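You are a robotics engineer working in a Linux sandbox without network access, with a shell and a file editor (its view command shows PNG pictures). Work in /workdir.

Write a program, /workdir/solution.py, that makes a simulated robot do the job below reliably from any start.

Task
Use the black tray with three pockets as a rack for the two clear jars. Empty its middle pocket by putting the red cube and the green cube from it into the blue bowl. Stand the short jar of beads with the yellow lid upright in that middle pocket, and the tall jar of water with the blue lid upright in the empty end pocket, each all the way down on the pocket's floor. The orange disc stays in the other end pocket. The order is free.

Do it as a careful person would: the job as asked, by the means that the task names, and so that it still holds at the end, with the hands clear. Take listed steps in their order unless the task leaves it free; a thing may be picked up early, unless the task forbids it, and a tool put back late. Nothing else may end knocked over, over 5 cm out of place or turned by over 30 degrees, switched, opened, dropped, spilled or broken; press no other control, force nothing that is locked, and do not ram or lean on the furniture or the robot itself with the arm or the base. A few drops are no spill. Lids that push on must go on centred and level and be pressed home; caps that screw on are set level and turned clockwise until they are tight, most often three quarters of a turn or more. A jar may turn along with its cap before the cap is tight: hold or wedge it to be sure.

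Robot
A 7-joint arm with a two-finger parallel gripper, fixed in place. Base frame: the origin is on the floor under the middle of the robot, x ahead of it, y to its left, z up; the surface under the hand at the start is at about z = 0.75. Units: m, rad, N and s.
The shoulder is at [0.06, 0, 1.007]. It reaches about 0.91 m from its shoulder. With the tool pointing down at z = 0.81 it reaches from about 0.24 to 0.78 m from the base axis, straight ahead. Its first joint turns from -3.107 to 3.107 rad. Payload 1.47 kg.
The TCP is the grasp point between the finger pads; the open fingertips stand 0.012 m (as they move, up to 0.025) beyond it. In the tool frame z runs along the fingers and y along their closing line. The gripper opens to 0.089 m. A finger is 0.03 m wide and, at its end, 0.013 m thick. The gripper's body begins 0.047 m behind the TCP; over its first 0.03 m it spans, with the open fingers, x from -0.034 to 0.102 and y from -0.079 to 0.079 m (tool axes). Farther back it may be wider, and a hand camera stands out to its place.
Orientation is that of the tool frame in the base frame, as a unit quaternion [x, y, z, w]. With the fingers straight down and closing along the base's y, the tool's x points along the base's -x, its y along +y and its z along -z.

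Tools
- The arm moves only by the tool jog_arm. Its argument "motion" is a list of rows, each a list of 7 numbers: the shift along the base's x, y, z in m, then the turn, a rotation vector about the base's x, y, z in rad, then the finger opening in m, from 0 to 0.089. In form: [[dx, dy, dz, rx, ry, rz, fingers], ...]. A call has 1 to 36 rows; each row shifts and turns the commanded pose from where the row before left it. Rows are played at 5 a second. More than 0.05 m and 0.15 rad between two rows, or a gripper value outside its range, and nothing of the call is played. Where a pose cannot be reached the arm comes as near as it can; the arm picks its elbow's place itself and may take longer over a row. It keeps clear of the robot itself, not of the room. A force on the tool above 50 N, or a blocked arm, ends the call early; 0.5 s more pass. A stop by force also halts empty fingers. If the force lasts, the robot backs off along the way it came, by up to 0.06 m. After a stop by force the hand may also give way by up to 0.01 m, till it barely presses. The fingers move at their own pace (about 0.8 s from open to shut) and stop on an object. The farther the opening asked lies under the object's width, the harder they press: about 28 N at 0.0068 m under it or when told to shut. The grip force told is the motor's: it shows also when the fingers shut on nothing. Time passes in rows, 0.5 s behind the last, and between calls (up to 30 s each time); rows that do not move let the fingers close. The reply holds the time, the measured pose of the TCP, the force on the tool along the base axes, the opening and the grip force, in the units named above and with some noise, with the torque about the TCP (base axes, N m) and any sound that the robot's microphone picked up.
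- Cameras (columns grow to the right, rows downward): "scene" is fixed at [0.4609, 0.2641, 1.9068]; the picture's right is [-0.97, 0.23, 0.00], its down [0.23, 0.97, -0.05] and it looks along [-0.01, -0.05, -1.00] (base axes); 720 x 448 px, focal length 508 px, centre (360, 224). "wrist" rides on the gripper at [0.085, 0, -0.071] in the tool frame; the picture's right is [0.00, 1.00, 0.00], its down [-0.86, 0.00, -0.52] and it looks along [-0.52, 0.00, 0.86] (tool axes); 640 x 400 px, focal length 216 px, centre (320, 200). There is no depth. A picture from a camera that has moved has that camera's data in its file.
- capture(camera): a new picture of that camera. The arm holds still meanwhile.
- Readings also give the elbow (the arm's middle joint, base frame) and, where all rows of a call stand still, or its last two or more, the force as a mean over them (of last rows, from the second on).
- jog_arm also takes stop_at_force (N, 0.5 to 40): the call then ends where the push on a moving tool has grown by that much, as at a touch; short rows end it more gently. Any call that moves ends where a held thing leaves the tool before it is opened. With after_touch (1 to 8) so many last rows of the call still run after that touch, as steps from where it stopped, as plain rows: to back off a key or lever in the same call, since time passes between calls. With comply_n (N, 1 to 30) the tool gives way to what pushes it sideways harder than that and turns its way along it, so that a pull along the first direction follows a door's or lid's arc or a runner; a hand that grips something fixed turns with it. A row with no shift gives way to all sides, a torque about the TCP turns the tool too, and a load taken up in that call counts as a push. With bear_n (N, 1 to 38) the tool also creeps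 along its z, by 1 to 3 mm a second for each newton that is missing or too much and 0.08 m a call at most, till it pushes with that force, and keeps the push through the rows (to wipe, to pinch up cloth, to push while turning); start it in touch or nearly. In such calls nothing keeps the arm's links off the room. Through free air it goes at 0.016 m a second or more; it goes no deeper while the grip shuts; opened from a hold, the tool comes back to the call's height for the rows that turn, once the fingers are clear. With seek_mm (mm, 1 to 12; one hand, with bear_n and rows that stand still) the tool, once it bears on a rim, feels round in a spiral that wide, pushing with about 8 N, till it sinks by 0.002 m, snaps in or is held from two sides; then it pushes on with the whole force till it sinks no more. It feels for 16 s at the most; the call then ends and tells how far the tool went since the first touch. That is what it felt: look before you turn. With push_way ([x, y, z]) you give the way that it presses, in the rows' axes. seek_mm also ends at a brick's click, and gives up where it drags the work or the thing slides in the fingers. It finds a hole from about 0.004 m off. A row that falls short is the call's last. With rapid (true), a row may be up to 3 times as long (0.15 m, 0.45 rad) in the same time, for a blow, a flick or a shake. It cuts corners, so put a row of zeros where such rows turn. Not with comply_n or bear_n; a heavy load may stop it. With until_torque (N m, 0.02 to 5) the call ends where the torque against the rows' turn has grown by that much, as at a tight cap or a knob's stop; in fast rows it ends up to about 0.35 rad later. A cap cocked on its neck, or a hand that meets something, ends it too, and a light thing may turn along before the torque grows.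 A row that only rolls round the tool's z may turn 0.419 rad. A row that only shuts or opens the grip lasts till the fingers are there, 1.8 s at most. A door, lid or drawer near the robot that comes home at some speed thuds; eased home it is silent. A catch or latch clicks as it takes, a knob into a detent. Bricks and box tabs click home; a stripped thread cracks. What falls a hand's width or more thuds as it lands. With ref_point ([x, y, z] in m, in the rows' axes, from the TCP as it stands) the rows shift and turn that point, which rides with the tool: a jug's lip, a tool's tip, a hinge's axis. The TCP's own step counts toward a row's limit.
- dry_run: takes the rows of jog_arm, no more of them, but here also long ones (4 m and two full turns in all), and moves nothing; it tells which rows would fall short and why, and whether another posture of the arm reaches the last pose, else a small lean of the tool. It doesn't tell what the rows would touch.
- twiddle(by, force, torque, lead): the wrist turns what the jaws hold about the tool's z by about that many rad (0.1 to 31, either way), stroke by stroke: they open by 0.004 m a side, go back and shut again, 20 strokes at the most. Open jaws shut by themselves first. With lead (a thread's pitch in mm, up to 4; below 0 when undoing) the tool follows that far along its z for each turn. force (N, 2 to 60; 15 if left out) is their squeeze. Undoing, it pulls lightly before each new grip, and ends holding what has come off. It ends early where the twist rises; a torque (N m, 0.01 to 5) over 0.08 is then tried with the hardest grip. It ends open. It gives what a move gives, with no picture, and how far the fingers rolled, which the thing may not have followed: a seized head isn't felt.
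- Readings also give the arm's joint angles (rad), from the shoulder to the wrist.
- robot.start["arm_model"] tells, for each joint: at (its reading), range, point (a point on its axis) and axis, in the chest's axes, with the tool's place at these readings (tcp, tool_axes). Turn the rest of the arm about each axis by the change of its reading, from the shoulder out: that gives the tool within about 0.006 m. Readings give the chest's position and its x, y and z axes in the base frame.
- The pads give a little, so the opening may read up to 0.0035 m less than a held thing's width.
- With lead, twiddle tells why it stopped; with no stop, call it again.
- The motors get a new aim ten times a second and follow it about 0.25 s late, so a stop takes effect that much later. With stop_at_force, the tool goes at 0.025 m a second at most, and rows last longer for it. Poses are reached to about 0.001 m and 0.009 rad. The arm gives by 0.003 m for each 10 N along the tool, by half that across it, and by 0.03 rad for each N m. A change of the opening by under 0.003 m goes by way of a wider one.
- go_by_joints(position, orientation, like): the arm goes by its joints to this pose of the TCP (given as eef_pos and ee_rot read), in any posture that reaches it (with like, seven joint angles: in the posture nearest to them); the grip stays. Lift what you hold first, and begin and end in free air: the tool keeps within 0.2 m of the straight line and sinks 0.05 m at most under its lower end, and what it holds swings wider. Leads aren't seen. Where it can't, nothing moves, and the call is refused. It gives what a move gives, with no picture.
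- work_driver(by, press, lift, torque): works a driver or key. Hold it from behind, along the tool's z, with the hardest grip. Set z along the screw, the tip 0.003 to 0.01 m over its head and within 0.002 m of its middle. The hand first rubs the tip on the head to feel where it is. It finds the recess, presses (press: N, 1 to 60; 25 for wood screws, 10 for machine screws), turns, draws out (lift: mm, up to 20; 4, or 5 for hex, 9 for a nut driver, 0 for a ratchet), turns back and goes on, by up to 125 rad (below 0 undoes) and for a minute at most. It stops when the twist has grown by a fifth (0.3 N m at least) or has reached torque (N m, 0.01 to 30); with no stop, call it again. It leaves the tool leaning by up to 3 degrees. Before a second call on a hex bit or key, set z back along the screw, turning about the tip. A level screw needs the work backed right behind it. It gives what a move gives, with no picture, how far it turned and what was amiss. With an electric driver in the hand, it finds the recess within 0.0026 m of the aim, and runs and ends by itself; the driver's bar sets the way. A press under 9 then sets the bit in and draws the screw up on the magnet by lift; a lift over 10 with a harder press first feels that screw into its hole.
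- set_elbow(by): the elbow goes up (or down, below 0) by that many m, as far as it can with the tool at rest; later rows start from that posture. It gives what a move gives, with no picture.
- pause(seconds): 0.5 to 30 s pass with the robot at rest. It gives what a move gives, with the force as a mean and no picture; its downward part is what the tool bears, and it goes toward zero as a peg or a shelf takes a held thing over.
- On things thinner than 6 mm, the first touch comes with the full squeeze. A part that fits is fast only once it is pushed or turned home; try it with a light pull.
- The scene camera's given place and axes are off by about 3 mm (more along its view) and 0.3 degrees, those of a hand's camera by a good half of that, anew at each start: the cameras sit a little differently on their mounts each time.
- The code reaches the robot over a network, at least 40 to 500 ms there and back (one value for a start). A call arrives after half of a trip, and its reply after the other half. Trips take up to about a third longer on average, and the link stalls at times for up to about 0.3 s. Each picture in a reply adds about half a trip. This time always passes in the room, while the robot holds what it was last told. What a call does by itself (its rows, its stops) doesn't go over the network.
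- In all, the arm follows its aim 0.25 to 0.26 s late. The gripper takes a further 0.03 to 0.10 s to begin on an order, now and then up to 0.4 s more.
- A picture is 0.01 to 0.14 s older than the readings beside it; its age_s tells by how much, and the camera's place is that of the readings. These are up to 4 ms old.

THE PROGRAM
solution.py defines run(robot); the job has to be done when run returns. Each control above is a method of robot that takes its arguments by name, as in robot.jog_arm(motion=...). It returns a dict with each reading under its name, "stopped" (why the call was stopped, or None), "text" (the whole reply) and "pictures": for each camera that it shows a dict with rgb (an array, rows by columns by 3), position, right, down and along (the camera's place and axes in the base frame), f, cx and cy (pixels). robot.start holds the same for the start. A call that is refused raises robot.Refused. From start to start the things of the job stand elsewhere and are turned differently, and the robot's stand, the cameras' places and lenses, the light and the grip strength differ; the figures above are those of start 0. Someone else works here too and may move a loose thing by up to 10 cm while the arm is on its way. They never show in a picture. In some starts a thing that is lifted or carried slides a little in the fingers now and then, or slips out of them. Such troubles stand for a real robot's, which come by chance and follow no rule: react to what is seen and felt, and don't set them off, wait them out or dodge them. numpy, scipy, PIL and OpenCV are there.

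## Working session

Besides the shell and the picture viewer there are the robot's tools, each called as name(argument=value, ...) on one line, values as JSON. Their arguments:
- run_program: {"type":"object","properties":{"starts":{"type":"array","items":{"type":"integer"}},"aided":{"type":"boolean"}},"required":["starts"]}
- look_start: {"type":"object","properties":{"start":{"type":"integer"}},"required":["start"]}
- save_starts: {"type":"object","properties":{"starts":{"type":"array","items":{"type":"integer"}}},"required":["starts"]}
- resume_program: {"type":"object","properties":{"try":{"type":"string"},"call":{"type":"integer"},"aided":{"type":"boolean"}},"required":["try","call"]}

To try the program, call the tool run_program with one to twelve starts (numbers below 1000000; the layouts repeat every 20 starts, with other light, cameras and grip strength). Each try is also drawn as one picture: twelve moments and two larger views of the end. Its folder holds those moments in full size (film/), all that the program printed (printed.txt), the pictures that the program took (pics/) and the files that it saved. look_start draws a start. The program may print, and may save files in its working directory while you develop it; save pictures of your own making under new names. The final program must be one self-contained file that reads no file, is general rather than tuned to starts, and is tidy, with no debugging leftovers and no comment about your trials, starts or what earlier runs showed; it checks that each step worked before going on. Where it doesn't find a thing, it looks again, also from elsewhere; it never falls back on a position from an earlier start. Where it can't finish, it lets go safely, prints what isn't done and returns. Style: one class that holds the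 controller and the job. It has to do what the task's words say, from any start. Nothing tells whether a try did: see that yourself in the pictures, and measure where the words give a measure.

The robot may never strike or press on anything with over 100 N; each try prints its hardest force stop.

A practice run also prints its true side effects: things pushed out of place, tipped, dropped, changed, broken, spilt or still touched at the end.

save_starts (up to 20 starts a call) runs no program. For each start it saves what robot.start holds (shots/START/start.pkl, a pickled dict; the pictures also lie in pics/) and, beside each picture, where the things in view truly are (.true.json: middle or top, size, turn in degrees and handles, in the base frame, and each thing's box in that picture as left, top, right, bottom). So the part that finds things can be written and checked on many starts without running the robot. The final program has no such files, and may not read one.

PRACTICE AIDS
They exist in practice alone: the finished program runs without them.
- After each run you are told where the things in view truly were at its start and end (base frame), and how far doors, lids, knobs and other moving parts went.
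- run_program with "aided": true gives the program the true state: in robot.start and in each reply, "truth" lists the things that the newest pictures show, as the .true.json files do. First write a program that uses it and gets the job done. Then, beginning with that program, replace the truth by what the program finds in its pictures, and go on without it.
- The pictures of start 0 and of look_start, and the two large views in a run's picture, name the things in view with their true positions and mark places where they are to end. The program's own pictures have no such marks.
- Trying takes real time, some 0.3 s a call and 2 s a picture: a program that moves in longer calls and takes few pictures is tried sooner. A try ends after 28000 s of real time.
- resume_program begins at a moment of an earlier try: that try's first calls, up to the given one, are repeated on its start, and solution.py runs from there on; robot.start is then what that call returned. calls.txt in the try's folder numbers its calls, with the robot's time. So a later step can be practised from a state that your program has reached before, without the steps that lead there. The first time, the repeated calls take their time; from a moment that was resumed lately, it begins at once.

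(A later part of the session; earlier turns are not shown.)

View /workdir/dev/m_wrist_2.png

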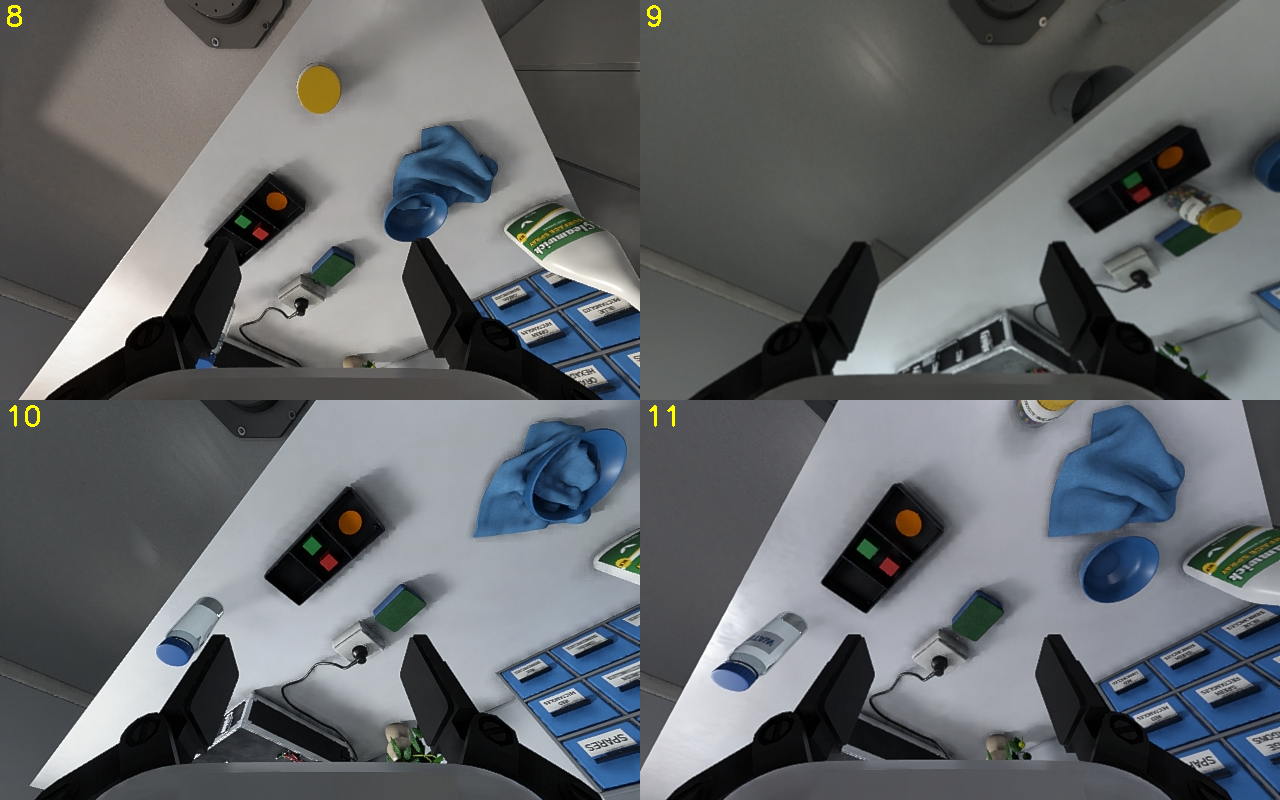

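```bash
cd /workdir; cat > solution.py <<'E'
import numpy as np, pickle
from scipy.spatial.transform import Rotation as Rot

def orient(yaw, tilt):
    r=np.array([np.cos(yaw),np.sin(yaw),0]); up=np.array([0,0,1.])
    z=np.sin(tilt)*r-np.cos(tilt)*up; x=np.cos(tilt)*r+np.sin(tilt)*up
    return Rot.from_matrix(np.column_stack([x,np.cross(z,x),z]))

class J:
    def __init__(s,robot):
        s.r=robot; s.last=robot.start; s.g=0.089; s.log=[]
    def rows(s,p,R,step=0.04,rs=0.14):
        p0=np.array(s.last['eef_pos']); R0=Rot.from_quat(s.last['ee_rot'])
        d=np.array(p)-p0; w=(R*R0.inv()).as_rotvec()
        n=int(max(1,np.ceil(np.linalg.norm(d)/step),np.ceil(np.linalg.norm(w)/rs)))
        return [[*(d/n),*(w/n),s.g]]*n
    def go(s,p,R,**k):
        s.last=s.r.jog_arm(motion=s.rows(p,R),**k)
        e=np.array(s.last['eef_pos'])-p
        print('go',np.round(p,3),'err',np.round(e*1000,1),'rot',np.round((Rot.from_quat(s.last['ee_rot'])*R.inv()).as_rotvec(),4),s.last['stopped'],list(s.last.get('pictures',{})),s.last['joint angles'],s.last['time_s'],s.last['contact_force'],s.last['finger_gap'])
    def grip(s,g):
        s.g=g; s.last=s.r.jog_arm(motion=[[0,0,0,0,0,0,g]]); print('grip',g,s.last['finger_gap'],s.last['grip_force'],s.last['time_s'],s.last['eef_pos'])
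    def cap(s,c='wrist'):
        s.last=s.r.capture(camera=c); s.log.append(s.last)
    def run(s):
        T={}
        for t in s.r.start['truth'] if isinstance(s.r.start['truth'],list) else sum(s.r.start['truth'].values(),[]):
            T.setdefault(t['name'],[]).append(t)
        print(type(s.r.start['truth']),list(T))
        c=np.array(T['black sorting tray'][0]['centre'])
        p=np.array(s.last['eef_pos'])
        s.go(p,orient(np.radians(110),0)); print(s.last['text']); print(list(s.last))
        s.go(p,orient(np.radians(45),0))
        print(s.r.dry_run(motion=[[0.6,0,0,0,0,0,0.089]]))
        print(s.r.dry_run(motion=[[0.01,0,0,0,0,0,0.089]]))
        s.go([c[0],c[1],0.95],orient(np.radians(45),0)); s.cap(); s.cap('scene')
        print(s.last['text'],list(s.last))
        s.go([c[0]-0.06,c[1]-0.06,0.88],orient(np.radians(45),np.radians(30))); s.cap()
        s.go([c[0],c[1],0.87],orient(np.radians(45),0)); s.cap()
        s.grip(0.034); s.cap()
        cube=np.array(T['wooden cube'][0]['centre'])
        s.go([cube[0],cube[1],0.82],orient(np.radians(45),0)); s.cap()
        s.go([cube[0],cube[1],0.76],orient(np.radians(45),0),stop_at_force=5); s.cap(); print(s.last['text'])
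        s.go([cube[0],cube[1],0.786],orient(np.radians(45),0)); s.cap()
        s.grip(0.0); s.cap()
        s.go([cube[0],cube[1],0.9],orient(np.radians(45),0)); s.cap()
        s.go([cube[0],cube[1],0.787],orient(np.radians(45),0)); s.grip(0.034)
        s.go([cube[0],cube[1],0.98],orient(np.radians(45),0)); s.grip(0.089)
        b=np.array(T['bead jar'][0]['centre']); yaw=np.arctan2(b[1],b[0]-.06)
        s.go([b[0],b[1],0.98],orient(yaw,0)); s.cap()
        s.go([b[0],b[1],0.88],orient(yaw,0)); s.cap()
        s.go([b[0],b[1],0.815],orient(yaw,0),stop_at_force=5); s.cap()
        s.grip(0); s.cap()
        s.go([b[0],b[1],0.88],orient(yaw,0)); s.cap(); print(s.r.pause(seconds=1)['text'])
        s.go([b[0],b[1],0.81],orient(yaw,0),stop_at_force=4); print(s.last['text']); s.grip(0.089)
        s.go([b[0],b[1],1.0],orient(yaw,0))
        b=np.array(T['water jar'][0]['centre']); yaw=np.arctan2(b[1],b[0]-.06); R=orient(yaw,np.radians(30)); z=R.as_matrix()[:,2]
        b[2]=0.865
        s.go([0.5,0.1,1.05],R); s.cap()
        s.go(b-0.15*z,R); s.cap()
        s.go(b-0.07*z,R); s.cap()
        s.go(b,R,stop_at_force=5); s.cap()
        s.grip(0); s.cap(); s.cap('scene')
        s.go(b+[0,0,0.06],R); s.cap();s.cap('scene'); print(s.r.pause(seconds=1)['text'])
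        s.go(b-[0,0,0.005],R,stop_at_force=5);print(s.last['text']); s.grip(0.089)
        s.go(b-0.15*z,R)
        pickle.dump(s.log,open('log.pkl','wb'))
def run(robot): J(robot).run()
E
```

```text
(no output)
```

run_program(starts=[0], aided=true)

```text
start 0: the program crashed; ended at 7 s after 7 calls; force stops 0; side effects: none; picture: runs/002_start0/film.png
truly, at the start (base frame, m): wooden cube middle [0.525, 0.242, 0.766], turned -45.0 degrees; sample bowl middle [0.502, 0.488, 0.773], turned 0.0 degrees; wooden cube middle [0.493, 0.211, 0.766], turned -45.0 degrees; bead jar middle [0.25, 0.419, 0.796], turned 10.0 degrees; sorting tray middle compartment top [0.509, 0.226, 0.753], turned -45.0 degrees; water jar middle [0.821, 0.0, 0.824], turned -59.0 degrees; sorting tray right compartment top [0.561, 0.174, 0.753], turned -45.0 degrees; bead jar lid middle [0.25, 0.419, 0.839], turned 10.0 degrees; disc piece middle [0.457, 0.279, 0.756], turned -45.0 degrees; black sorting tray middle [0.509, 0.226, 0.766], turned -45.0 degrees; sponge middle [0.636, 0.396, 0.766]; cleaning cloth middle [0.402, 0.602, 0.763]; trainer mains plug middle [0.747, 0.314, 0.795], turned -45.0 degrees
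truly, at the end (base frame, m): wooden cube middle [0.525, 0.242, 0.766], turned -45.0 degrees; sample bowl middle [0.502, 0.488, 0.773], turned 0.0 degrees; wooden cube middle [0.493, 0.211, 0.766], turned -45.0 degrees; bead jar middle [0.25, 0.419, 0.796], turned 10.0 degrees; sorting tray middle compartment top [0.509, 0.226, 0.753], turned -45.0 degrees; water jar middle [0.821, 0.0, 0.824], turned -59.0 degrees; sorting tray right compartment top [0.561, 0.174, 0.753], turned -45.0 degrees; black sorting tray middle [0.509, 0.226, 0.766], turned -45.0 degrees; disc piece middle [0.457, 0.279, 0.756], turned -45.0 degrees; sponge middle [0.636, 0.396, 0.766]; trainer mains plug middle [0.747, 0.314, 0.795], turned -45.0 degrees; bead jar lid middle [0.25, 0.419, 0.839], turned 10.0 degrees; water jar lid middle [0.821, 0.0, 0.894], turned -59.0 degrees; cleaning cloth middle [0.402, 0.602, 0.763]
, 'centre': [0.25, 0.419, 0.796], 'size': [0.06, 0.06, 0.093], 'yaw': 10.0, 'tilt': 0, 'foot_top_z': [0.75, 0.843]}, {'name': 'sorting tray middle compartment', 'top': [0.509, 0.226, 0.753], 'size': [0.068, 0.088], 'yaw': -45.0}, {'name': 'water jar', 'centre': [0.821, 0.0, 0.824], 'size': [0.062, 0.062, 0.148], 'yaw': -59.0, 'tilt': 0, 'foot_top_z': [0.75, 0.898]}, {'name': 'sorting tray right compartment', 'top': [0.561, 0.174, 0.753], 'size': [0.068, 0.088], 'yaw': -45.0}, {'name': 'bead jar lid', 'centre': [0.25, 0.419, 0.839], 'size': [0.051, 0.051, 0.015], 'yaw': 10.0, 'tilt': 0, 'foot_top_z': [0.831, 0.846]}, {'name': 'disc piece', 'centre': [0.457, 0.279, 0.756], 'size': [0.041, 0.041, 0.005], 'yaw': -45.0, 'tilt': 0, 'foot_top_z': [0.754, 0.759]}, {'name': 'black sorting tray', 'centre': [0.509, 0.226, 0.766], 'size': [0.224, 0.096, 0.032], 'yaw': -45.0, 'tilt':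 0, 'foot_top_z': [0.75, 0.782]}, {'name': 'sponge', 'centre': [0.636, 0.396, 0.766], 'corners': [[0.69, 0.395, 0.753], [0.617, 0.446, 0.753], [0.582, 0.397, 0.753], [0.656, 0.346, 0.767]], 'top_z': 0.782}, {'name': 'cleaning cloth', 'centre': [0.402, 0.602, 0.763], 'corners': [[0.447, 0.686, 0.77], [0.376, 0.684, 0.753], [0.318, 0.538, 0.753], [0.48, 0.512, 0.752]], 'top_z': 0.786}, {'name': 'trainer mains plug', 'centre': [0.747, 0.314, 0.795], 'size': [0.048, 0.036, 0.051], 'yaw': -45.0, 'tilt': 0, 'foot_top_z': [0.769, 0.82]}], 'pictures': {}}
go [0.509 0.226 0.95 ] err [-0.3 -0.8  1. ] rot [ 0.0034 -0.0029  0.0005] None [] [0.503, 0.119, -0.04, 1.946, 0.007, 1.072, -0.325] 6.4 [0.0, 0.0, 0.1] 0.0887
taken ['stopped', 'text', 'taken', 'truth', 'pictures']
Traceback (most recent call last):
  File "solution.py", line 68, in run
    def run(robot): J(robot).run()
                    ~~~~~~~~~~~~^^
  File "solution.py", line 38, in run
    s.go([c[0]-0.06,c[1]-0.06,0.88],orient(np.radians(45),np.radians(30))); s.cap()
    ~~~~^^^^^^^^^^^^^^^^^^^^^^^^^^^^^^^^^^^^^^^^^^^^^^^^^^^^^^^^^^^^^^^^^^
  File "solution.py", line 18, in go
    s.last=s.r.jog_arm(motion=s.rows(p,R),**k)
                              ~~~~~~^^^^^
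  File "solution.py", line 13, in rows
    p0=np.array(s.last['eef_pos']); R0=Rot.from_quat(s.last['ee_rot'])
                ~~~~~~^^^^^^^^^^^
KeyError: 'eef_pos'
```

```bash
cd /workdir; cut -c1-900 runs/002_start0/printed.txt | head -40; ls runs/002_start0 runs/002_start0/pics; cat runs/002_start0/calls.txt | cut -c1-200
sed -i "s/s.last=s.r.capture(camera=c); s.log.append(s.last)/s.log.append((s.last,s.r.capture(camera=c)))/; s/print(s.r.dry_run(motion=\(.*\)))$/print({k:v for k,v in s.r.dry_run(motion=\1).items() if k!='truth'})/" solution.py
```

```text
<class 'list'> ['wooden cube', 'sample bowl', 'bead jar', 'sorting tray middle compartment', 'water jar', 'sorting tray right compartment', 'bead jar lid', 'disc piece', 'black sorting tray', 'sponge', 'cleaning cloth', 'trainer mains plug']
go [0.414 0.305 1.03 ] err [ 0.2 -0.4 -0.1] rot [-0.0016  0.0011 -0.0009] None [] [0.67, -0.04, 0.04, 1.904, 0.0, 1.279, -1.208] 2.4 [0.2, 0.2, -0.4] 0.0887
time_s: 2.4
eef_pos: [0.4138, 0.3044, 1.0299]
ee_rot: [0.574, 0.819, -0.001, 0.0]
contact_force: [0.2, 0.2, -0.4]
moment: [0.0, 0.01, 0.03]
finger_gap: 0.0887
grip_force: 0.0
joint angles: [0.67, -0.04, 0.04, 1.904, 0.0, 1.279, -1.208]
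elbow: [0.0884, 0.0296, 1.3006]
joints allow a turn about the tool's z of: [4.189, -1.745]
chest position: [0.0001, -0.0001, 1.007]
chest axes: [[1.0, 0.0, 0.0], [0.0, 1.0, 0.0], [0.0, 0.0, 1.0]]
['stopped', 'text', 'time_s', 'eef_pos', 'ee_rot', 'contact_force', 'moment', 'finger_gap', 'grip_force', 'joint angles', 'elbow', "joints allow a turn about the tool's z of", 'chest position', 'chest axes', 'truth', 'pictures']
go [0.414 0.305 1.03 ] err [ 0.3 -0.4 -0.3] rot [-0.0015  0.0037 -0.0014] None [] [0.635, -0.038, 0.073, 1.904, 0.003, 1.281, -0.077] 4.8 [0.2, -0.2, 0.2] 0.0887
{'stopped': None, 'text': 'would fall short: row 1 (row 1: the arm is stretched; short by 0.359 m and 0.0 rad; no clear posture reaches the last pose from here)', 'would fall short': 'row 1 (row 1: the arm is stretched; short by 0.359 m and 0.0 rad; no clear posture reaches the last pose from here)', 'truth': [{'name': 'wooden cube', 'centre': [0.525, 0.242, 0.766], 'size': [0.025, 0.025, 0.025], 'yaw': -45.0, 'tilt': 0, 'foot_top_z': [0.754, 0.779]}, {'name': 'sample bowl', 'centre': [0.502, 0.488, 0.773], 'size': [0.12, 0.117, 0.046], 'yaw': 0.0, 'tilt': 0, 'foot_top_z': [0.75, 0.796]}, {'name': 'wooden cube', 'centre': [0.493, 0.211, 0.766], 'size': [0.025, 0.025, 0.025], 'yaw': -45.0, 'tilt': 0, 'foot_top_z': [0.754, 0.779]}, {'name': 'bead jar', 'centre': [0.25, 0.419, 0.796], 'size': [0.06, 0.06, 0.093], 'yaw': 10.0, 'tilt': 0, 'foot_top_z': [0.75, 0.843]}, {'name': 'sorting tray m
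{'stopped': None, 'text': 'every row is in reach', 'every row is in reach': '', 'truth': [{'name': 'wooden cube', 'centre': [0.525, 0.242, 0.766], 'size': [0.025, 0.025, 0.025], 'yaw': -45.0, 'tilt': 0, 'foot_top_z': [0.754, 0.779]}, {'name': 'sample bowl', 'centre': [0.502, 0.488, 0.773], 'size': [0.12, 0.117, 0.046], 'yaw': 0.0, 'tilt': 0, 'foot_top_z': [0.75, 0.796]}, {'name': 'wooden cube', 'centre': [0.493, 0.211, 0.766], 'size': [0.025, 0.025, 0.025], 'yaw': -45.0, 'tilt': 0, 'foot_top_z': [0.754, 0.779]}, {'name': 'bead jar', 'centre': [0.25, 0.419, 0.796], 'size': [0.06, 0.06, 0.093], 'yaw': 10.0, 'tilt': 0, 'foot_top_z': [0.75, 0.843]}, {'name': 'sorting tray middle compartment', 'top': [0.509, 0.226, 0.753], 'size': [0.068, 0.088], 'yaw': -45.0}, {'name': 'water jar', 'centre': [0.821, 0.0, 0.824], 'size': [0.062, 0.062, 0.148], 'yaw': -59.0, 'tilt': 0, 'foot_top_z': [0.75, 0.8
go [0.509 0.226 0.95 ] err [-0.3 -0.8  1. ] rot [ 0.0034 -0.0029  0.0005] None [] [0.503, 0.119, -0.04, 1.946, 0.007, 1.072, -0.325] 6.4 [0.0, 0.0, 0.1] 0.0887
taken ['stopped', 'text', 'taken', 'truth', 'pictures']
Traceback (most recent call last):
  File "solution.py", line 68, in run
    def run(robot): J(robot).run()
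                    ~~~~~~~~~~~~^^
  File "solution.py", line 38, in run
    s.go([c[0]-0.06,c[1]-0.06,0.88],orient(np.radians(45),np.radians(30))); s.cap()
    ~~~~^^^^^^^^^^^^^^^^^^^^^^^^^^^^^^^^^^^^^^^^^^^^^^^^^^^^^^^^^^^^^^^^^^
  File "solution.py", line 18, in go
    s.last=s.r.jog_arm(motion=s.rows(p,R),**k)
                              ~~~~~~^^^^^
  File "solution.py", line 13, in rows
    p0=np.array(s.last['eef_pos']); R0=Rot.from_quat(s.last['ee_rot'])
                ~~~~~~^^^^^^^^^^^
KeyError: 'eef_pos'
runs/002_start0:
calls.txt
film
film.png
pics
printed.txt
solution.py

runs/002_start0/pics:
000_scene.json
000_scene.png
000_wrist.json
000_wrist.png
007_wrist.json
007_wrist.png
008_scene.json
008_scene.png
1 2.4 s jog_arm
2 4.8 s jog_arm
3 4.9 s dry_run
4 5.0 s dry_run
5 6.4 s jog_arm
6 6.5 s capture
7 6.6 s capture
```

run_program(starts=[0], aided=true)

```text
start 0: the program ran to its end; ended at 66 s after 59 calls; force stops 0; side effects: none; picture: runs/003_start0/film.png
truly, at the start (base frame, m): wooden cube middle [0.525, 0.242, 0.766], turned -45.0 degrees; sample bowl middle [0.502, 0.488, 0.773], turned 0.0 degrees; wooden cube middle [0.493, 0.211, 0.766], turned -45.0 degrees; bead jar middle [0.25, 0.419, 0.796], turned 10.0 degrees; sorting tray middle compartment top [0.509, 0.226, 0.753], turned -45.0 degrees; water jar middle [0.821, 0.0, 0.824], turned -59.0 degrees; sorting tray right compartment top [0.561, 0.174, 0.753], turned -45.0 degrees; bead jar lid middle [0.25, 0.419, 0.839], turned 10.0 degrees; disc piece middle [0.457, 0.279, 0.756], turned -45.0 degrees; black sorting tray middle [0.509, 0.226, 0.766], turned -45.0 degrees; sponge middle [0.636, 0.396, 0.766]; cleaning cloth middle [0.402, 0.602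, 0.763]; trainer mains plug middle [0.747, 0.314, 0.795], turned -45.0 degrees
truly, at the end (base frame, m): wooden cube middle [0.527, 0.244, 0.766], turned -45.0 degrees; sample bowl middle [0.502, 0.488, 0.773], turned 0.0 degrees; wooden cube middle [0.494, 0.212, 0.766], turned -45.0 degrees; bead jar middle [0.25, 0.419, 0.796], turned 10.0 degrees; sorting tray middle compartment top [0.51, 0.227, 0.753], turned -45.0 degrees; water jar middle [0.82, 0.001, 0.824], turned -59.0 degrees; sorting tray right compartment top [0.562, 0.175, 0.753], turned -45.0 degrees; water jar lid middle [0.82, 0.001, 0.894], turned -59.0 degrees; left latch lever middle [0.987, -0.038, 0.822], turned to -0.0 degrees (shut 0.0, open 110.0); left latch loop middle [0.987, -0.038, 0.809], turned to 0.0 degrees (shut 0.0, open 170.0); trainer mains plug middle [0.747, 0.314, 0.795], turned -45.0 degrees; black sorting tray middle [0.51, 0.227, 0.766], turned -45.0 degrees; trainer mains cord middle [1.0, 0.225, 0.77]; red supply lead middle [1.102, 0.15, 0.859]; black supply lead middle [1.106, 0.153, 0.861]; barrel plug middle [1.133, 0.103, 0.841], turned -48.0 degrees
truly, parts that move: left latch lever turns from 0 (shut) to 110 (open) degrees: -0 at the start, -0 to -0 on the way, -0 at the end; ribbon cable turns from -70 (shut) to 70 (open) degrees: 0 at the start, 0 to 0 on the way, 0 at the end; left latch loop turns from 0 (shut) to 170 (open) degrees: 0 at the start, 0 to 0 on the way, 0 at the end; carrying handle turns from 0 (shut) to 90 (open) degrees: -0 at the start, -0 to -0 on the way, -0 at the end; ribbon cable turns from -70 (shut) to 70 (open) degrees: 0 at the start, 0 to 0 on the way, 0 at the end; ribbon cable turns from -70 (shut) to 70 (open) degrees: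 -0 at the start, -0 to -0 on the way, -0 at the end; ribbon cable turns from -70 (shut) to 70 (open) degrees: 0 at the start, 0 to 0 on the way, 0 at the end; ribbon cable turns from -70 (shut) to 70 (open) degrees: 0 at the start, 0 to 0 on the way, 0 at the end
0.0044 -0.0001] None [] [0.859, -0.063, 0.279, 2.012, 0.014, 1.185, -0.012] 44.6 [0.1, -0.7, -0.2] 0.0888
go [0.5  0.1  1.05] err [ 0.7  0.9 -0.9] rot [ 0.004   0.0079 -0.0072] None [] [0.328, -0.44, -0.052, 2.419, -0.251, 0.677, 0.438] 47.4 [-0.2, 0.1, 0.3] 0.0888
go [0.746 0.    0.995] err [0.2 0.6 0.8] rot [-0.0035 -0.0003  0.0053] None [] [0.169, 0.384, -0.194, 1.669, 0.126, 0.574, -0.086] 49.6 [-0.8, -0.1, -0.3] 0.0888
go [0.786 0.    0.926] err [-1.1  0.4 -0.2] rot [ 0.0049 -0.0022 -0.0028] None [] [0.131, 0.592, -0.157, 1.557, 0.171, 0.476, -0.103] 51.0 [0.0, -0.4, -0.4] 0.0888
go [0.821 0.    0.865] err [1.2 0.1 0. ] rot [-0.0033 -0.0003 -0.003 ] None [] [0.106, 0.81, -0.14, 1.372, 0.178, 0.445, -0.101] 54.6 [-0.4, 0.5, -0.3] 0.0888
grip 0 0.0615 27.7 56.4 [0.8224, -0.0001, 0.8656]
go [0.821 0.    0.925] err [ 0.   0.1 -0.9] rot [-0.0053 -0.0022 -0.0035] None [] [0.113, 0.728, -0.154, 1.337, 0.159, 0.562, -0.086] 57.8 [0.0, -0.1, -2.6] 0.0615
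time_s: 59.6
eef_pos: [0.8211, 0.0001, 0.9243]
ee_rot: [0.966, -0.001, 0.26, 0.002]
contact_force: [0.0, -0.8, -3.2]
mean force: [0.15, -0.17, -3.25]
moment: [0.01, 0.04, 0.0]
finger_gap: 0.0615
grip_force: 27.9
joint angles: [0.113, 0.726, -0.154, 1.337, 0.161, 0.562, -0.086]
elbow: [0.2922, 0.0171, 1.1927]
chest position: [0.0002, -0.0001, 1.007]
chest axes: [[1.0, 0.0, -0.0001], [0.0, 1.0, 0.0], [0.0001, 0.0, 1.0]]
go [0.821 0.    0.86 ] err [0.3 0.1 5.9] rot [ 0.0028 -0.0003  0.0049] stopped in row 2: the force on the tool changed by as much as was asked; the commanded pose now lies on the row's line, as far along as the tool got [] [0.093, 0.805, -0.122, 1.375, 0.18, 0.447, -0.115] 63.0 [-0.6, -0.5, -1.8] 0.0615
time_s: 63.0
eef_pos: [0.8213, 0.0001, 0.8659]
ee_rot: [0.966, 0.002, 0.259, -0.002]
contact_force: [-0.6, -0.5, -1.8]
moment: [-0.03, -0.01, -0.01]
finger_gap: 0.0615
grip_force: 27.8
joint angles: [0.093, 0.805, -0.122, 1.375, 0.18, 0.447, -0.115]
elbow: [0.3081, 0.0158, 1.1717]
joints allow a turn about the tool's z of: [3.665, -3.491]
chest position: [0.0001, -0.0001, 1.007]
chest axes: [[1.0, 0.0, 0.0], [0.0, 1.0, 0.0], [0.0, 0.0, 1.0]]
stopped in row 2: the force on the tool changed by as much as was asked; the commanded pose now lies on the row's line, as far along as the tool got
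grip 0.089 0.0885 0.1 64.2 [0.8214, 0.0001, 0.8663]
go [0.746 0.    0.995] err [-2.  -0.1  0.3] rot [ 0.0028 -0.0022  0.0049] None [] [0.147, 0.377, -0.169, 1.681, 0.12, 0.565, -0.084] 65.7 [0.3, 0.0, 0.7] 0.0885
```

```bash
cd /workdir; grep -E "^go|^grip|mean force|^moment" runs/003_start0/printed.txt | cut -c1-260 | sed 's/stopped in row.*as the tool got/STOP/' | head -32; ls runs/003_start0 runs/003_start0/pics runs/003_start0/film | tr '\n' ' '
```

```text
go [0.414 0.305 1.03 ] err [ 0.2 -0.4 -0.1] rot [-0.0016  0.0011 -0.0009] None [] [0.67, -0.04, 0.04, 1.904, 0.0, 1.279, -1.21] 2.4 [0.2, 0.2, -0.4] 0.0887
moment: [0.0, 0.01, 0.03]
grip_force: 0.0
go [0.414 0.305 1.03 ] err [ 0.3 -0.4 -0.3] rot [-0.0015  0.0037 -0.004 ] None [] [0.635, -0.038, 0.073, 1.904, 0.003, 1.281, -0.075] 4.8 [0.2, -0.2, 0.2] 0.0887
go [0.509 0.226 0.95 ] err [-0.8 -0.3  1.2] rot [ 0.0041 -0.0048  0.0005] None [] [0.503, 0.117, -0.038, 1.95, 0.007, 1.07, -0.328] 6.4 [-0.1, 0.0, 0.2] 0.0887
moment: [-0.02, 0.01, -0.03]
grip_force: 0.0
go [0.449 0.166 0.88 ] err [ 0.5 -0.1 -0.6] rot [-0.     -0.0047  0.0066] None [] [0.689, -0.222, -0.265, 2.723, 0.737, 0.187, -1.072] 8.3 [0.1, 0.3, -0.3] 0.0887
go [0.509 0.226 0.87 ] err [-0.2  0.4  0.7] rot [-0.0034  0.0029 -0.0077] None [] [0.515, 0.225, -0.049, 2.051, 0.012, 0.869, -0.319] 9.9 [0.7, -0.5, 0.0] 0.0887
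grip 0.034 0.0337 0.0 11.4 [0.5094, 0.2267, 0.871]
go [0.525 0.242 0.82 ] err [ 0.  -0.2 -1. ] rot [-0.0008  0.0018  0.0023] None [] [0.515, 0.375, -0.037, 2.005, 0.017, 0.763, -0.319] 12.5 [1.0, -0.5, 0.4] 0.0337
go [0.525 0.242 0.76 ] err [-0.2 -0.2 18.6] rot [-0.0008  0.0018  0.0023] STOP [] [0.55, 0.456, -0.072, 2.021, 0.049
moment: [0.0, 0.0, 0.01]
grip_force: 0.3
go [0.525 0.242 0.786] err [-0.4 -0.2 -0.3] rot [-0.0018 -0.0008  0.0023] None [] [0.55, 0.44, -0.073, 2.021, 0.047, 0.682, -0.339] 16.2 [0.1, -0.3, 0.7] 0.0337
grip 0.0 0.0249 28.2 17.5 [0.5248, 0.2419, 0.7861]
go [0.525 0.242 0.9  ] err [-0.8  0.1 -0.1] rot [-0.0008  0.0018  0.0023] None [] [0.548, 0.246, -0.072, 1.93, 0.019, 0.967, -0.319] 18.9 [-0.2, 0.2, -0.5] 0.0249
go [0.525 0.242 0.787] err [ 1.1  0.4 -0.5] rot [ 0.0015 -0.0037  0.0005] None [] [0.531, 0.44, -0.052, 2.019, 0.035, 0.679, -0.33] 20.3 [-0.7, 1.0, -0.2] 0.0249
grip 0.034 0.0339 0.0 21.4 [0.526, 0.2428, 0.787]
go [0.525 0.242 0.98 ] err [-0.7 -0.8 -1.3] rot [-0.0018 -0.0008 -0.0084] None [] [0.522, 0.171, -0.045, 1.798, 0.007, 1.175, -0.302] 23.8 [-0.1, -1.2, 0.3] 0.0339
grip 0.089 0.0888 0.1 26.3 [0.5242, 0.2411, 0.9799]
go [0.25  0.419 0.98 ] err [ 0.2 -1.5  0. ] rot [ 0.0005 -0.0044  0.0027] None [] [0.833, -0.045, 0.307, 2.053, 0.01, 1.131, -0.01] 28.7 [0.3, 0.1, -0.4] 0.0888
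go [0.25  0.419 0.88 ] err [-0.2  1.7  1.8] rot [-0.0006 -0.0028  0.0027] None [] [0.833, 0.087, 0.319, 2.204, -0.038, 0.855, 0.03] 30.1 [-0.7, -0.3, -0.3] 0.0888
go [0.25  0.419 0.815] err [ 0.7 -0.4 -0.2] rot [ 0.0018  0.0083 -0.0001] None [] [0.904, 0.215, 0.237, 2.265, -0.068, 0.67, 0.045] 33.4 [-0.5, -0.5, 0.6] 0.0888
grip 0 0.0594 28.0 35.2 [0.2504, 0.4183, 0.8145]
go [0.25  0.419 0.88 ] err [-1.2  0.3 -1. ] rot [-0.0038  0.0023  0.001 ] None [] [0.894, 0.084, 0.258, 2.211, -0.03, 0.85, 0.024] 36.6 [-0.7, 0.0, -0.8] 0.0594
mean force: [-0.3, 0.06, -1.25]
moment: [0.01, -0.01, 0.0]
grip_force: 27.6
go [0.25  0.419 0.81 ] err [0.1 0.  4.6] rot [ 0.0072 -0.0001 -0.0001] STOP [] [0.894, 0.211, 0.251, 2.274, -0.084, 
moment: [0.01, 0.02, 0.0]
grip_force: 27.3
runs/003_start0: calls.txt film film.png log.pkl pics printed.txt solution.py  runs/003_start0/film: 00_0s.png 01_5s.png 02_13s.png 03_18s.png 04_24s.png 05_30s.png 06_42s.png 07_47s.png 08_55s.png 09_57s.png 10_63s.png 11_66s.png  runs/003_start0/pics: 000_scene.json 000_scene.png 000_wrist.json 000_wrist.png 007_wrist.json 007_wrist.png 008_scene.json 008_scene.png 010_wrist.json 010_wrist.png 012_wrist.json 012_wrist.png 014_wrist.json 014_wrist.png 017_wrist.json 017_wrist.png 019_wrist.json 019_wrist.png 021_wrist.json 021_wrist.png 023_wrist.json 023_wrist.png 026_wrist.json 026_wrist.png 033_wrist.json 033_wrist.png 036_wrist.json 036_wrist.png 038_wrist.json 038_wrist.png 041_wrist.json 041_wrist.png 043_wrist.json 043_wrist.png 051_wrist.json 051_wrist.png 053_wrist.json 053_wrist.png 055_wrist.json 055_wrist.png 058_wrist.json 058_wrist.png 060_wrist.json 060_wrist.png 061_scene.json 061_scene.png 063_wrist.json 063_wrist.png 064_scene.json 064_scene.png 
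```

View /workdir/runs/003_start0/film.png

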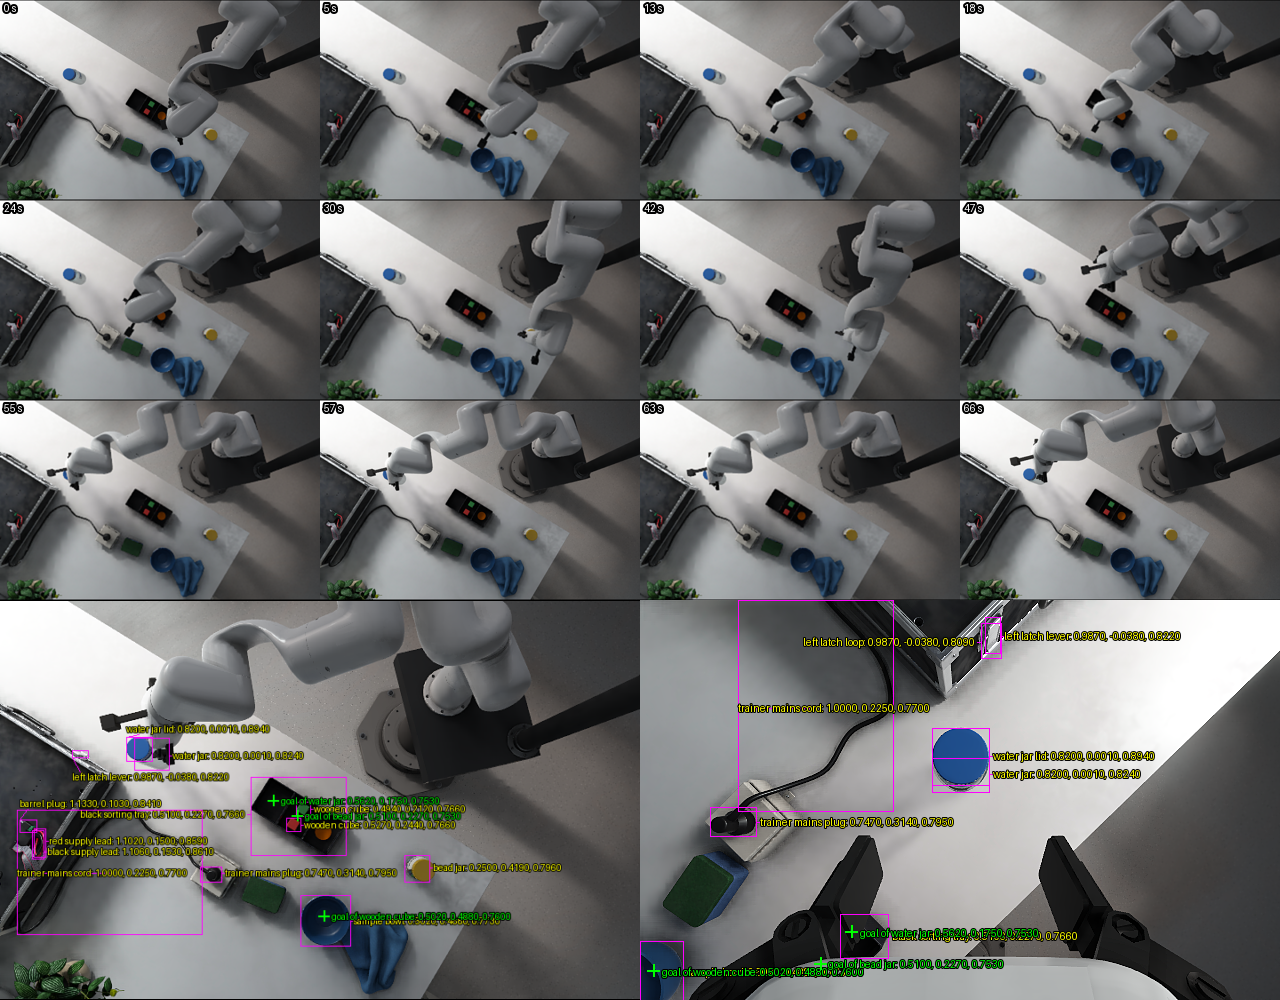

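```bash
cd /workdir; cat > dev/sheet.py <<'E'
import sys,cv2,numpy as np,glob,os
def sheet(ims,out,cols=3,scale=0.75):
    ims=[cv2.resize(i,(int(640*scale),int(400*scale)),interpolation=cv2.INTER_AREA) for i in ims]
    while len(ims)%cols: ims.append(np.zeros_like(ims[0]))
    cv2.imwrite(out,np.vstack([np.hstack(ims[k:k+cols]) for k in range(0,len(ims),cols)]))
if __name__=='__main__':
    d=sys.argv[1]; fs=sorted(glob.glob(d+'/pics/*.png'))
    if len(sys.argv)>2: fs=[f for f in fs if os.path.basename(f)[:3] in sys.argv[2].split(',')]
    ims=[]
    for f in fs:
        im=cv2.imread(f); cv2.putText(im,os.path.basename(f)[:5],(5,25),0,0.8,(0,0,255),2); ims.append(im)
    sheet(ims,'dev/s.png',int(sys.argv[3]) if len(sys.argv)>3 else 3,float(sys.argv[4]) if len(sys.argv)>4 else 0.75)
E
python3 dev/sheet.py runs/003_start0 007,010,012,014,017,021,026,036,038,041,055,058,060,063,023
```

```text
(no output)
```

View /workdir/dev/s.png

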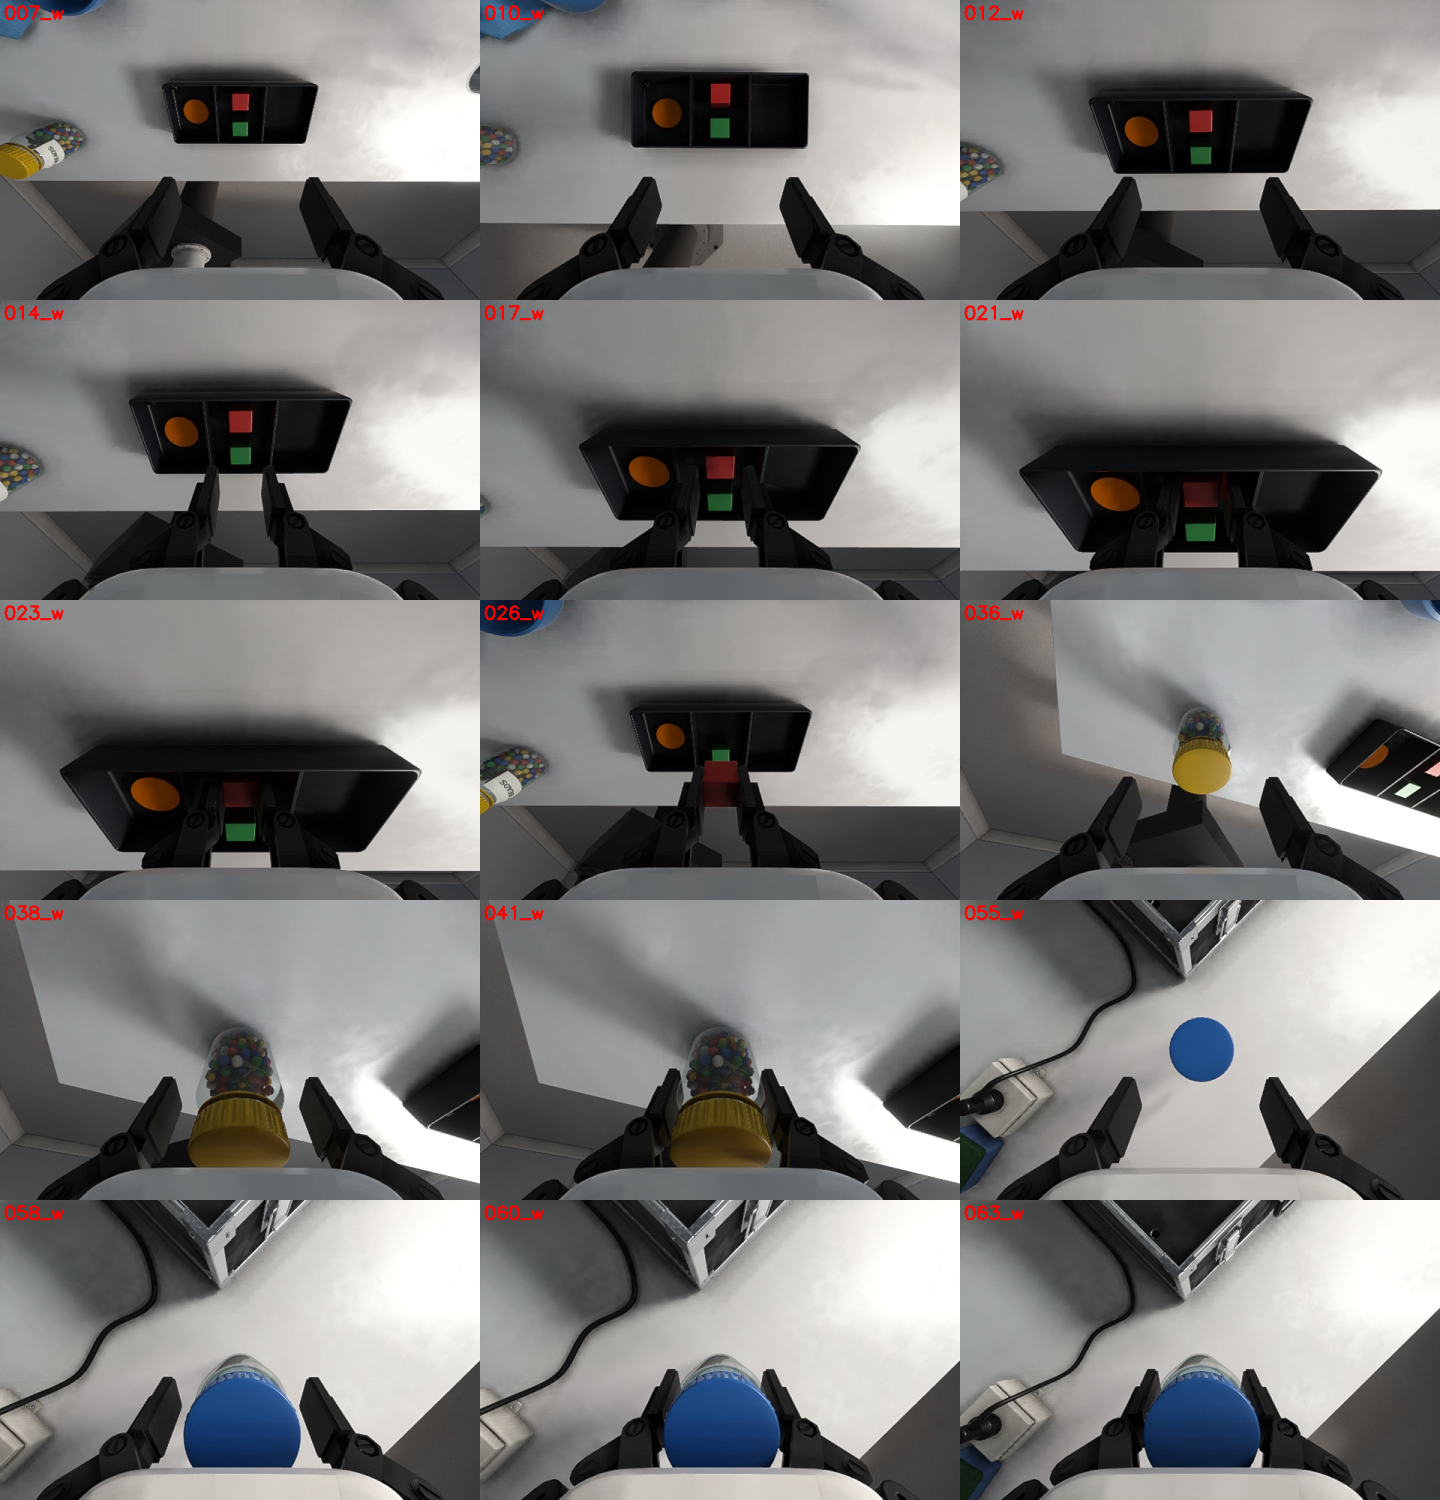

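```bash
cd /workdir; cat > dev/common.py <<'E'
import pickle, json, numpy as np, cv2
def load(i): return pickle.load(open(f'/workdir/shots/{i}/start.pkl','rb'))
def truth(i):
    T={}
    for c in ['scene','wrist']:
        for t in json.load(open(f'/workdir/shots/{i}/pics/000_{c}.true.json'))['things']:
            L=T.setdefault(t['name'],[])
            if not any(x.get('centre')==t.get('centre') for x in L): L.append(t)
    return T
def trayframe(i):
    T=truth(i); cs=[np.array(t['centre']) for t in T['wooden cube']]
    c=(cs[0]+cs[1])/2; a=np.radians(T['wooden cube'][0]['yaw']); c[2]=0
    return c,np.array([[np.cos(a),-np.sin(a),0],[np.sin(a),np.cos(a),0],[0,0,1]])
def ray(p,u,v): return p['along']+(u-p['cx'])/p['f']*p['right']+(v-p['cy'])/p['f']*p['down']
def proj(p,X):
    d=np.asarray(X)-p['position']; z=d@p['along']
    return np.stack([p['cx']+p['f']*(d@p['right'])/z,p['cy']+p['f']*(d@p['down'])/z],-1)
E
cat > dev/clut.py <<'E'
from common import *
def tri(obs):
    A=np.zeros((3,3));b=np.zeros(3)
    for i,u,v in obs:
        p=load(i)['pictures']['scene']; c,R=trayframe(i)
        d=R.T@ray(p,u,v); d/=np.linalg.norm(d); o=R.T@(p['position']-c)
        M=np.eye(3)-np.outer(d,d); A+=M;b+=M@o
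    return np.linalg.solve(A,b).round(3)
print('spray nozzle',tri([(4,608,403),(5,693,401),(15,638,30),(18,673,34),(14,703,382),(13,621,22)]))
print('spray head back',tri([(4,556,404),(5,633,410),(15,628,88),(18,655,85),(14,645,405),(13,610,76)]))
print('spray foot',tri([(16,567,268),(9,163,65),(17,330,72),(18,597,143)]))
print('drawers top front corner',tri([(3,655,252),(11,640,270)]),'bottom',tri([(3,592,277),(11,580,293),(13,630,246),(15,650,333)]))
print('case corner top',tri([(0,128,200),(1,127,135),(2,135,70),(4,152,318),(6,150,260),(7,88,300)]))
for i in range(20):
    c,R=trayframe(i);T=truth(i)
    f=lambda x:(R.T@(np.array(x)-c))[:2].round(2)
    print(i,'sh',f([.06,0,0]),'bowl',f(T['sample bowl'][0]['centre']),'bead',f(T['bead jar'][0]['centre']),'water',f(T['water jar'][0]['centre']),*[(n[:6],f(T[n][0]['centre']).tolist()) for n in ('sponge','trainer mains plug','cleaning cloth') if n in T])
E
cd dev; python3 clut.py
```

```text
spray nozzle [-0.464  0.406  1.023]
spray head back [-0.375  0.406  0.999]
spray foot [-0.418  0.411  0.743]
drawers top front corner [-0.189  0.732  0.754] bottom [-0.108  0.611  0.718]
case corner top [0.431 0.161 0.866]
0 sh [-0.16 -0.48] bowl [-0.19  0.18] bead [-0.32 -0.05] water [0.38 0.06] ('sponge', [-0.03, 0.21]) ('traine', [0.11, 0.23]) ('cleani', [-0.34, 0.19])
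1 sh [ 0.09 -0.43] bowl [-0.1   0.35] bead [-0.18 -0.07] water [0.42 0.03] ('sponge', [-0.03, 0.21]) ('traine', [0.11, 0.23])
2 sh [-0.19 -0.48] bowl [-0.11  0.38] bead [-0.38 -0.05] water [0.32 0.02]
3 sh [-0.21 -0.48] bowl [-0.1   0.34] bead [-0.33 -0.03] water [0.19 0.07] ('cleani', [-0.34, 0.19])
4 sh [-0.16 -0.53] bowl [-0.26  0.33] bead [-0.45 -0.04] water [0.42 0.06]
5 sh [-0.11 -0.48] bowl [-0.21  0.28] bead [-0.24 -0.09] water [ 0.39 -0.1 ] ('sponge', [-0.03, 0.21])
6 sh [-0.21 -0.43] bowl [-0.06  0.35] bead [-0.11 -0.11] water [ 0.43 -0.09]
7 sh [-0.16 -0.43] bowl [-0.2   0.31] bead [-0.35 -0.07] water [ 0.43 -0.03] ('sponge', [-0.03, 0.21])
8 sh [-0.21 -0.53] bowl [-0.25  0.2 ] bead [-0.28 -0.08] water [0.3  0.11] ('sponge', [-0.03, 0.21]) ('cleani', [-0.34, 0.19])
9 sh [-0.21 -0.43] bowl [-0.22  0.14] bead [-0.06  0.1 ] water [0.22 0.12]
10 sh [-0.11 -0.48] bowl [-0.35  0.18] bead [-0.45 -0.03] water [ 0.27 -0.08] ('sponge', [-0.03, 0.21]) ('traine', [0.11, 0.23])
11 sh [-0.11 -0.43] bowl [-0.27  0.29] bead [-0.31  0.02] water [ 0.27 -0.05] ('sponge', [-0.03, 0.21]) ('traine', [0.11, 0.23]) ('cleani', [-0.34, 0.19])
12 sh [ 0.15 -0.31] bowl [-0.09  0.4 ] bead [-0.32 -0.11] water [0.17 0.06]
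13 sh [-0.16 -0.53] bowl [-0.21  0.25] bead [-0.32 -0.04] water [ 0.2  -0.07]
14 sh [-0.16 -0.43] bowl [-0.19  0.22] bead [-0.24 -0.06] water [ 0.2  -0.11] ('traine', [0.11, 0.23])
15 sh [-0.21 -0.43] bowl [-0.12  0.34] bead [-0.09 -0.11] water [ 0.18 -0.13] ('sponge', [-0.03, 0.21]) ('traine', [0.11, 0.23])
16 sh [-0.16 -0.48] bowl [-0.26  0.32] bead [-0.38 -0.1 ] water [0.3  0.02] ('sponge', [-0.03, 0.21]) ('cleani', [-0.34, 0.19])
17 sh [-0.16 -0.48] bowl [-0.32  0.18] bead [-0.4  -0.11] water [ 0.43 -0.05] ('sponge', [-0.03, 0.21])
18 sh [-0.11 -0.43] bowl [-0.27  0.17] bead [-0.34 -0.01] water [0.25 0.03] ('sponge', [-0.03, 0.21]) ('cleani', [-0.34, 0.19])
19 sh [-0.16 -0.43] bowl [-0.22  0.16] bead [-0.15 -0.1 ] water [0.29 0.01] ('sponge', [-0.03, 0.21]) ('traine', [0.11, 0.23]) ('cleani', [-0.34, 0.19])
```

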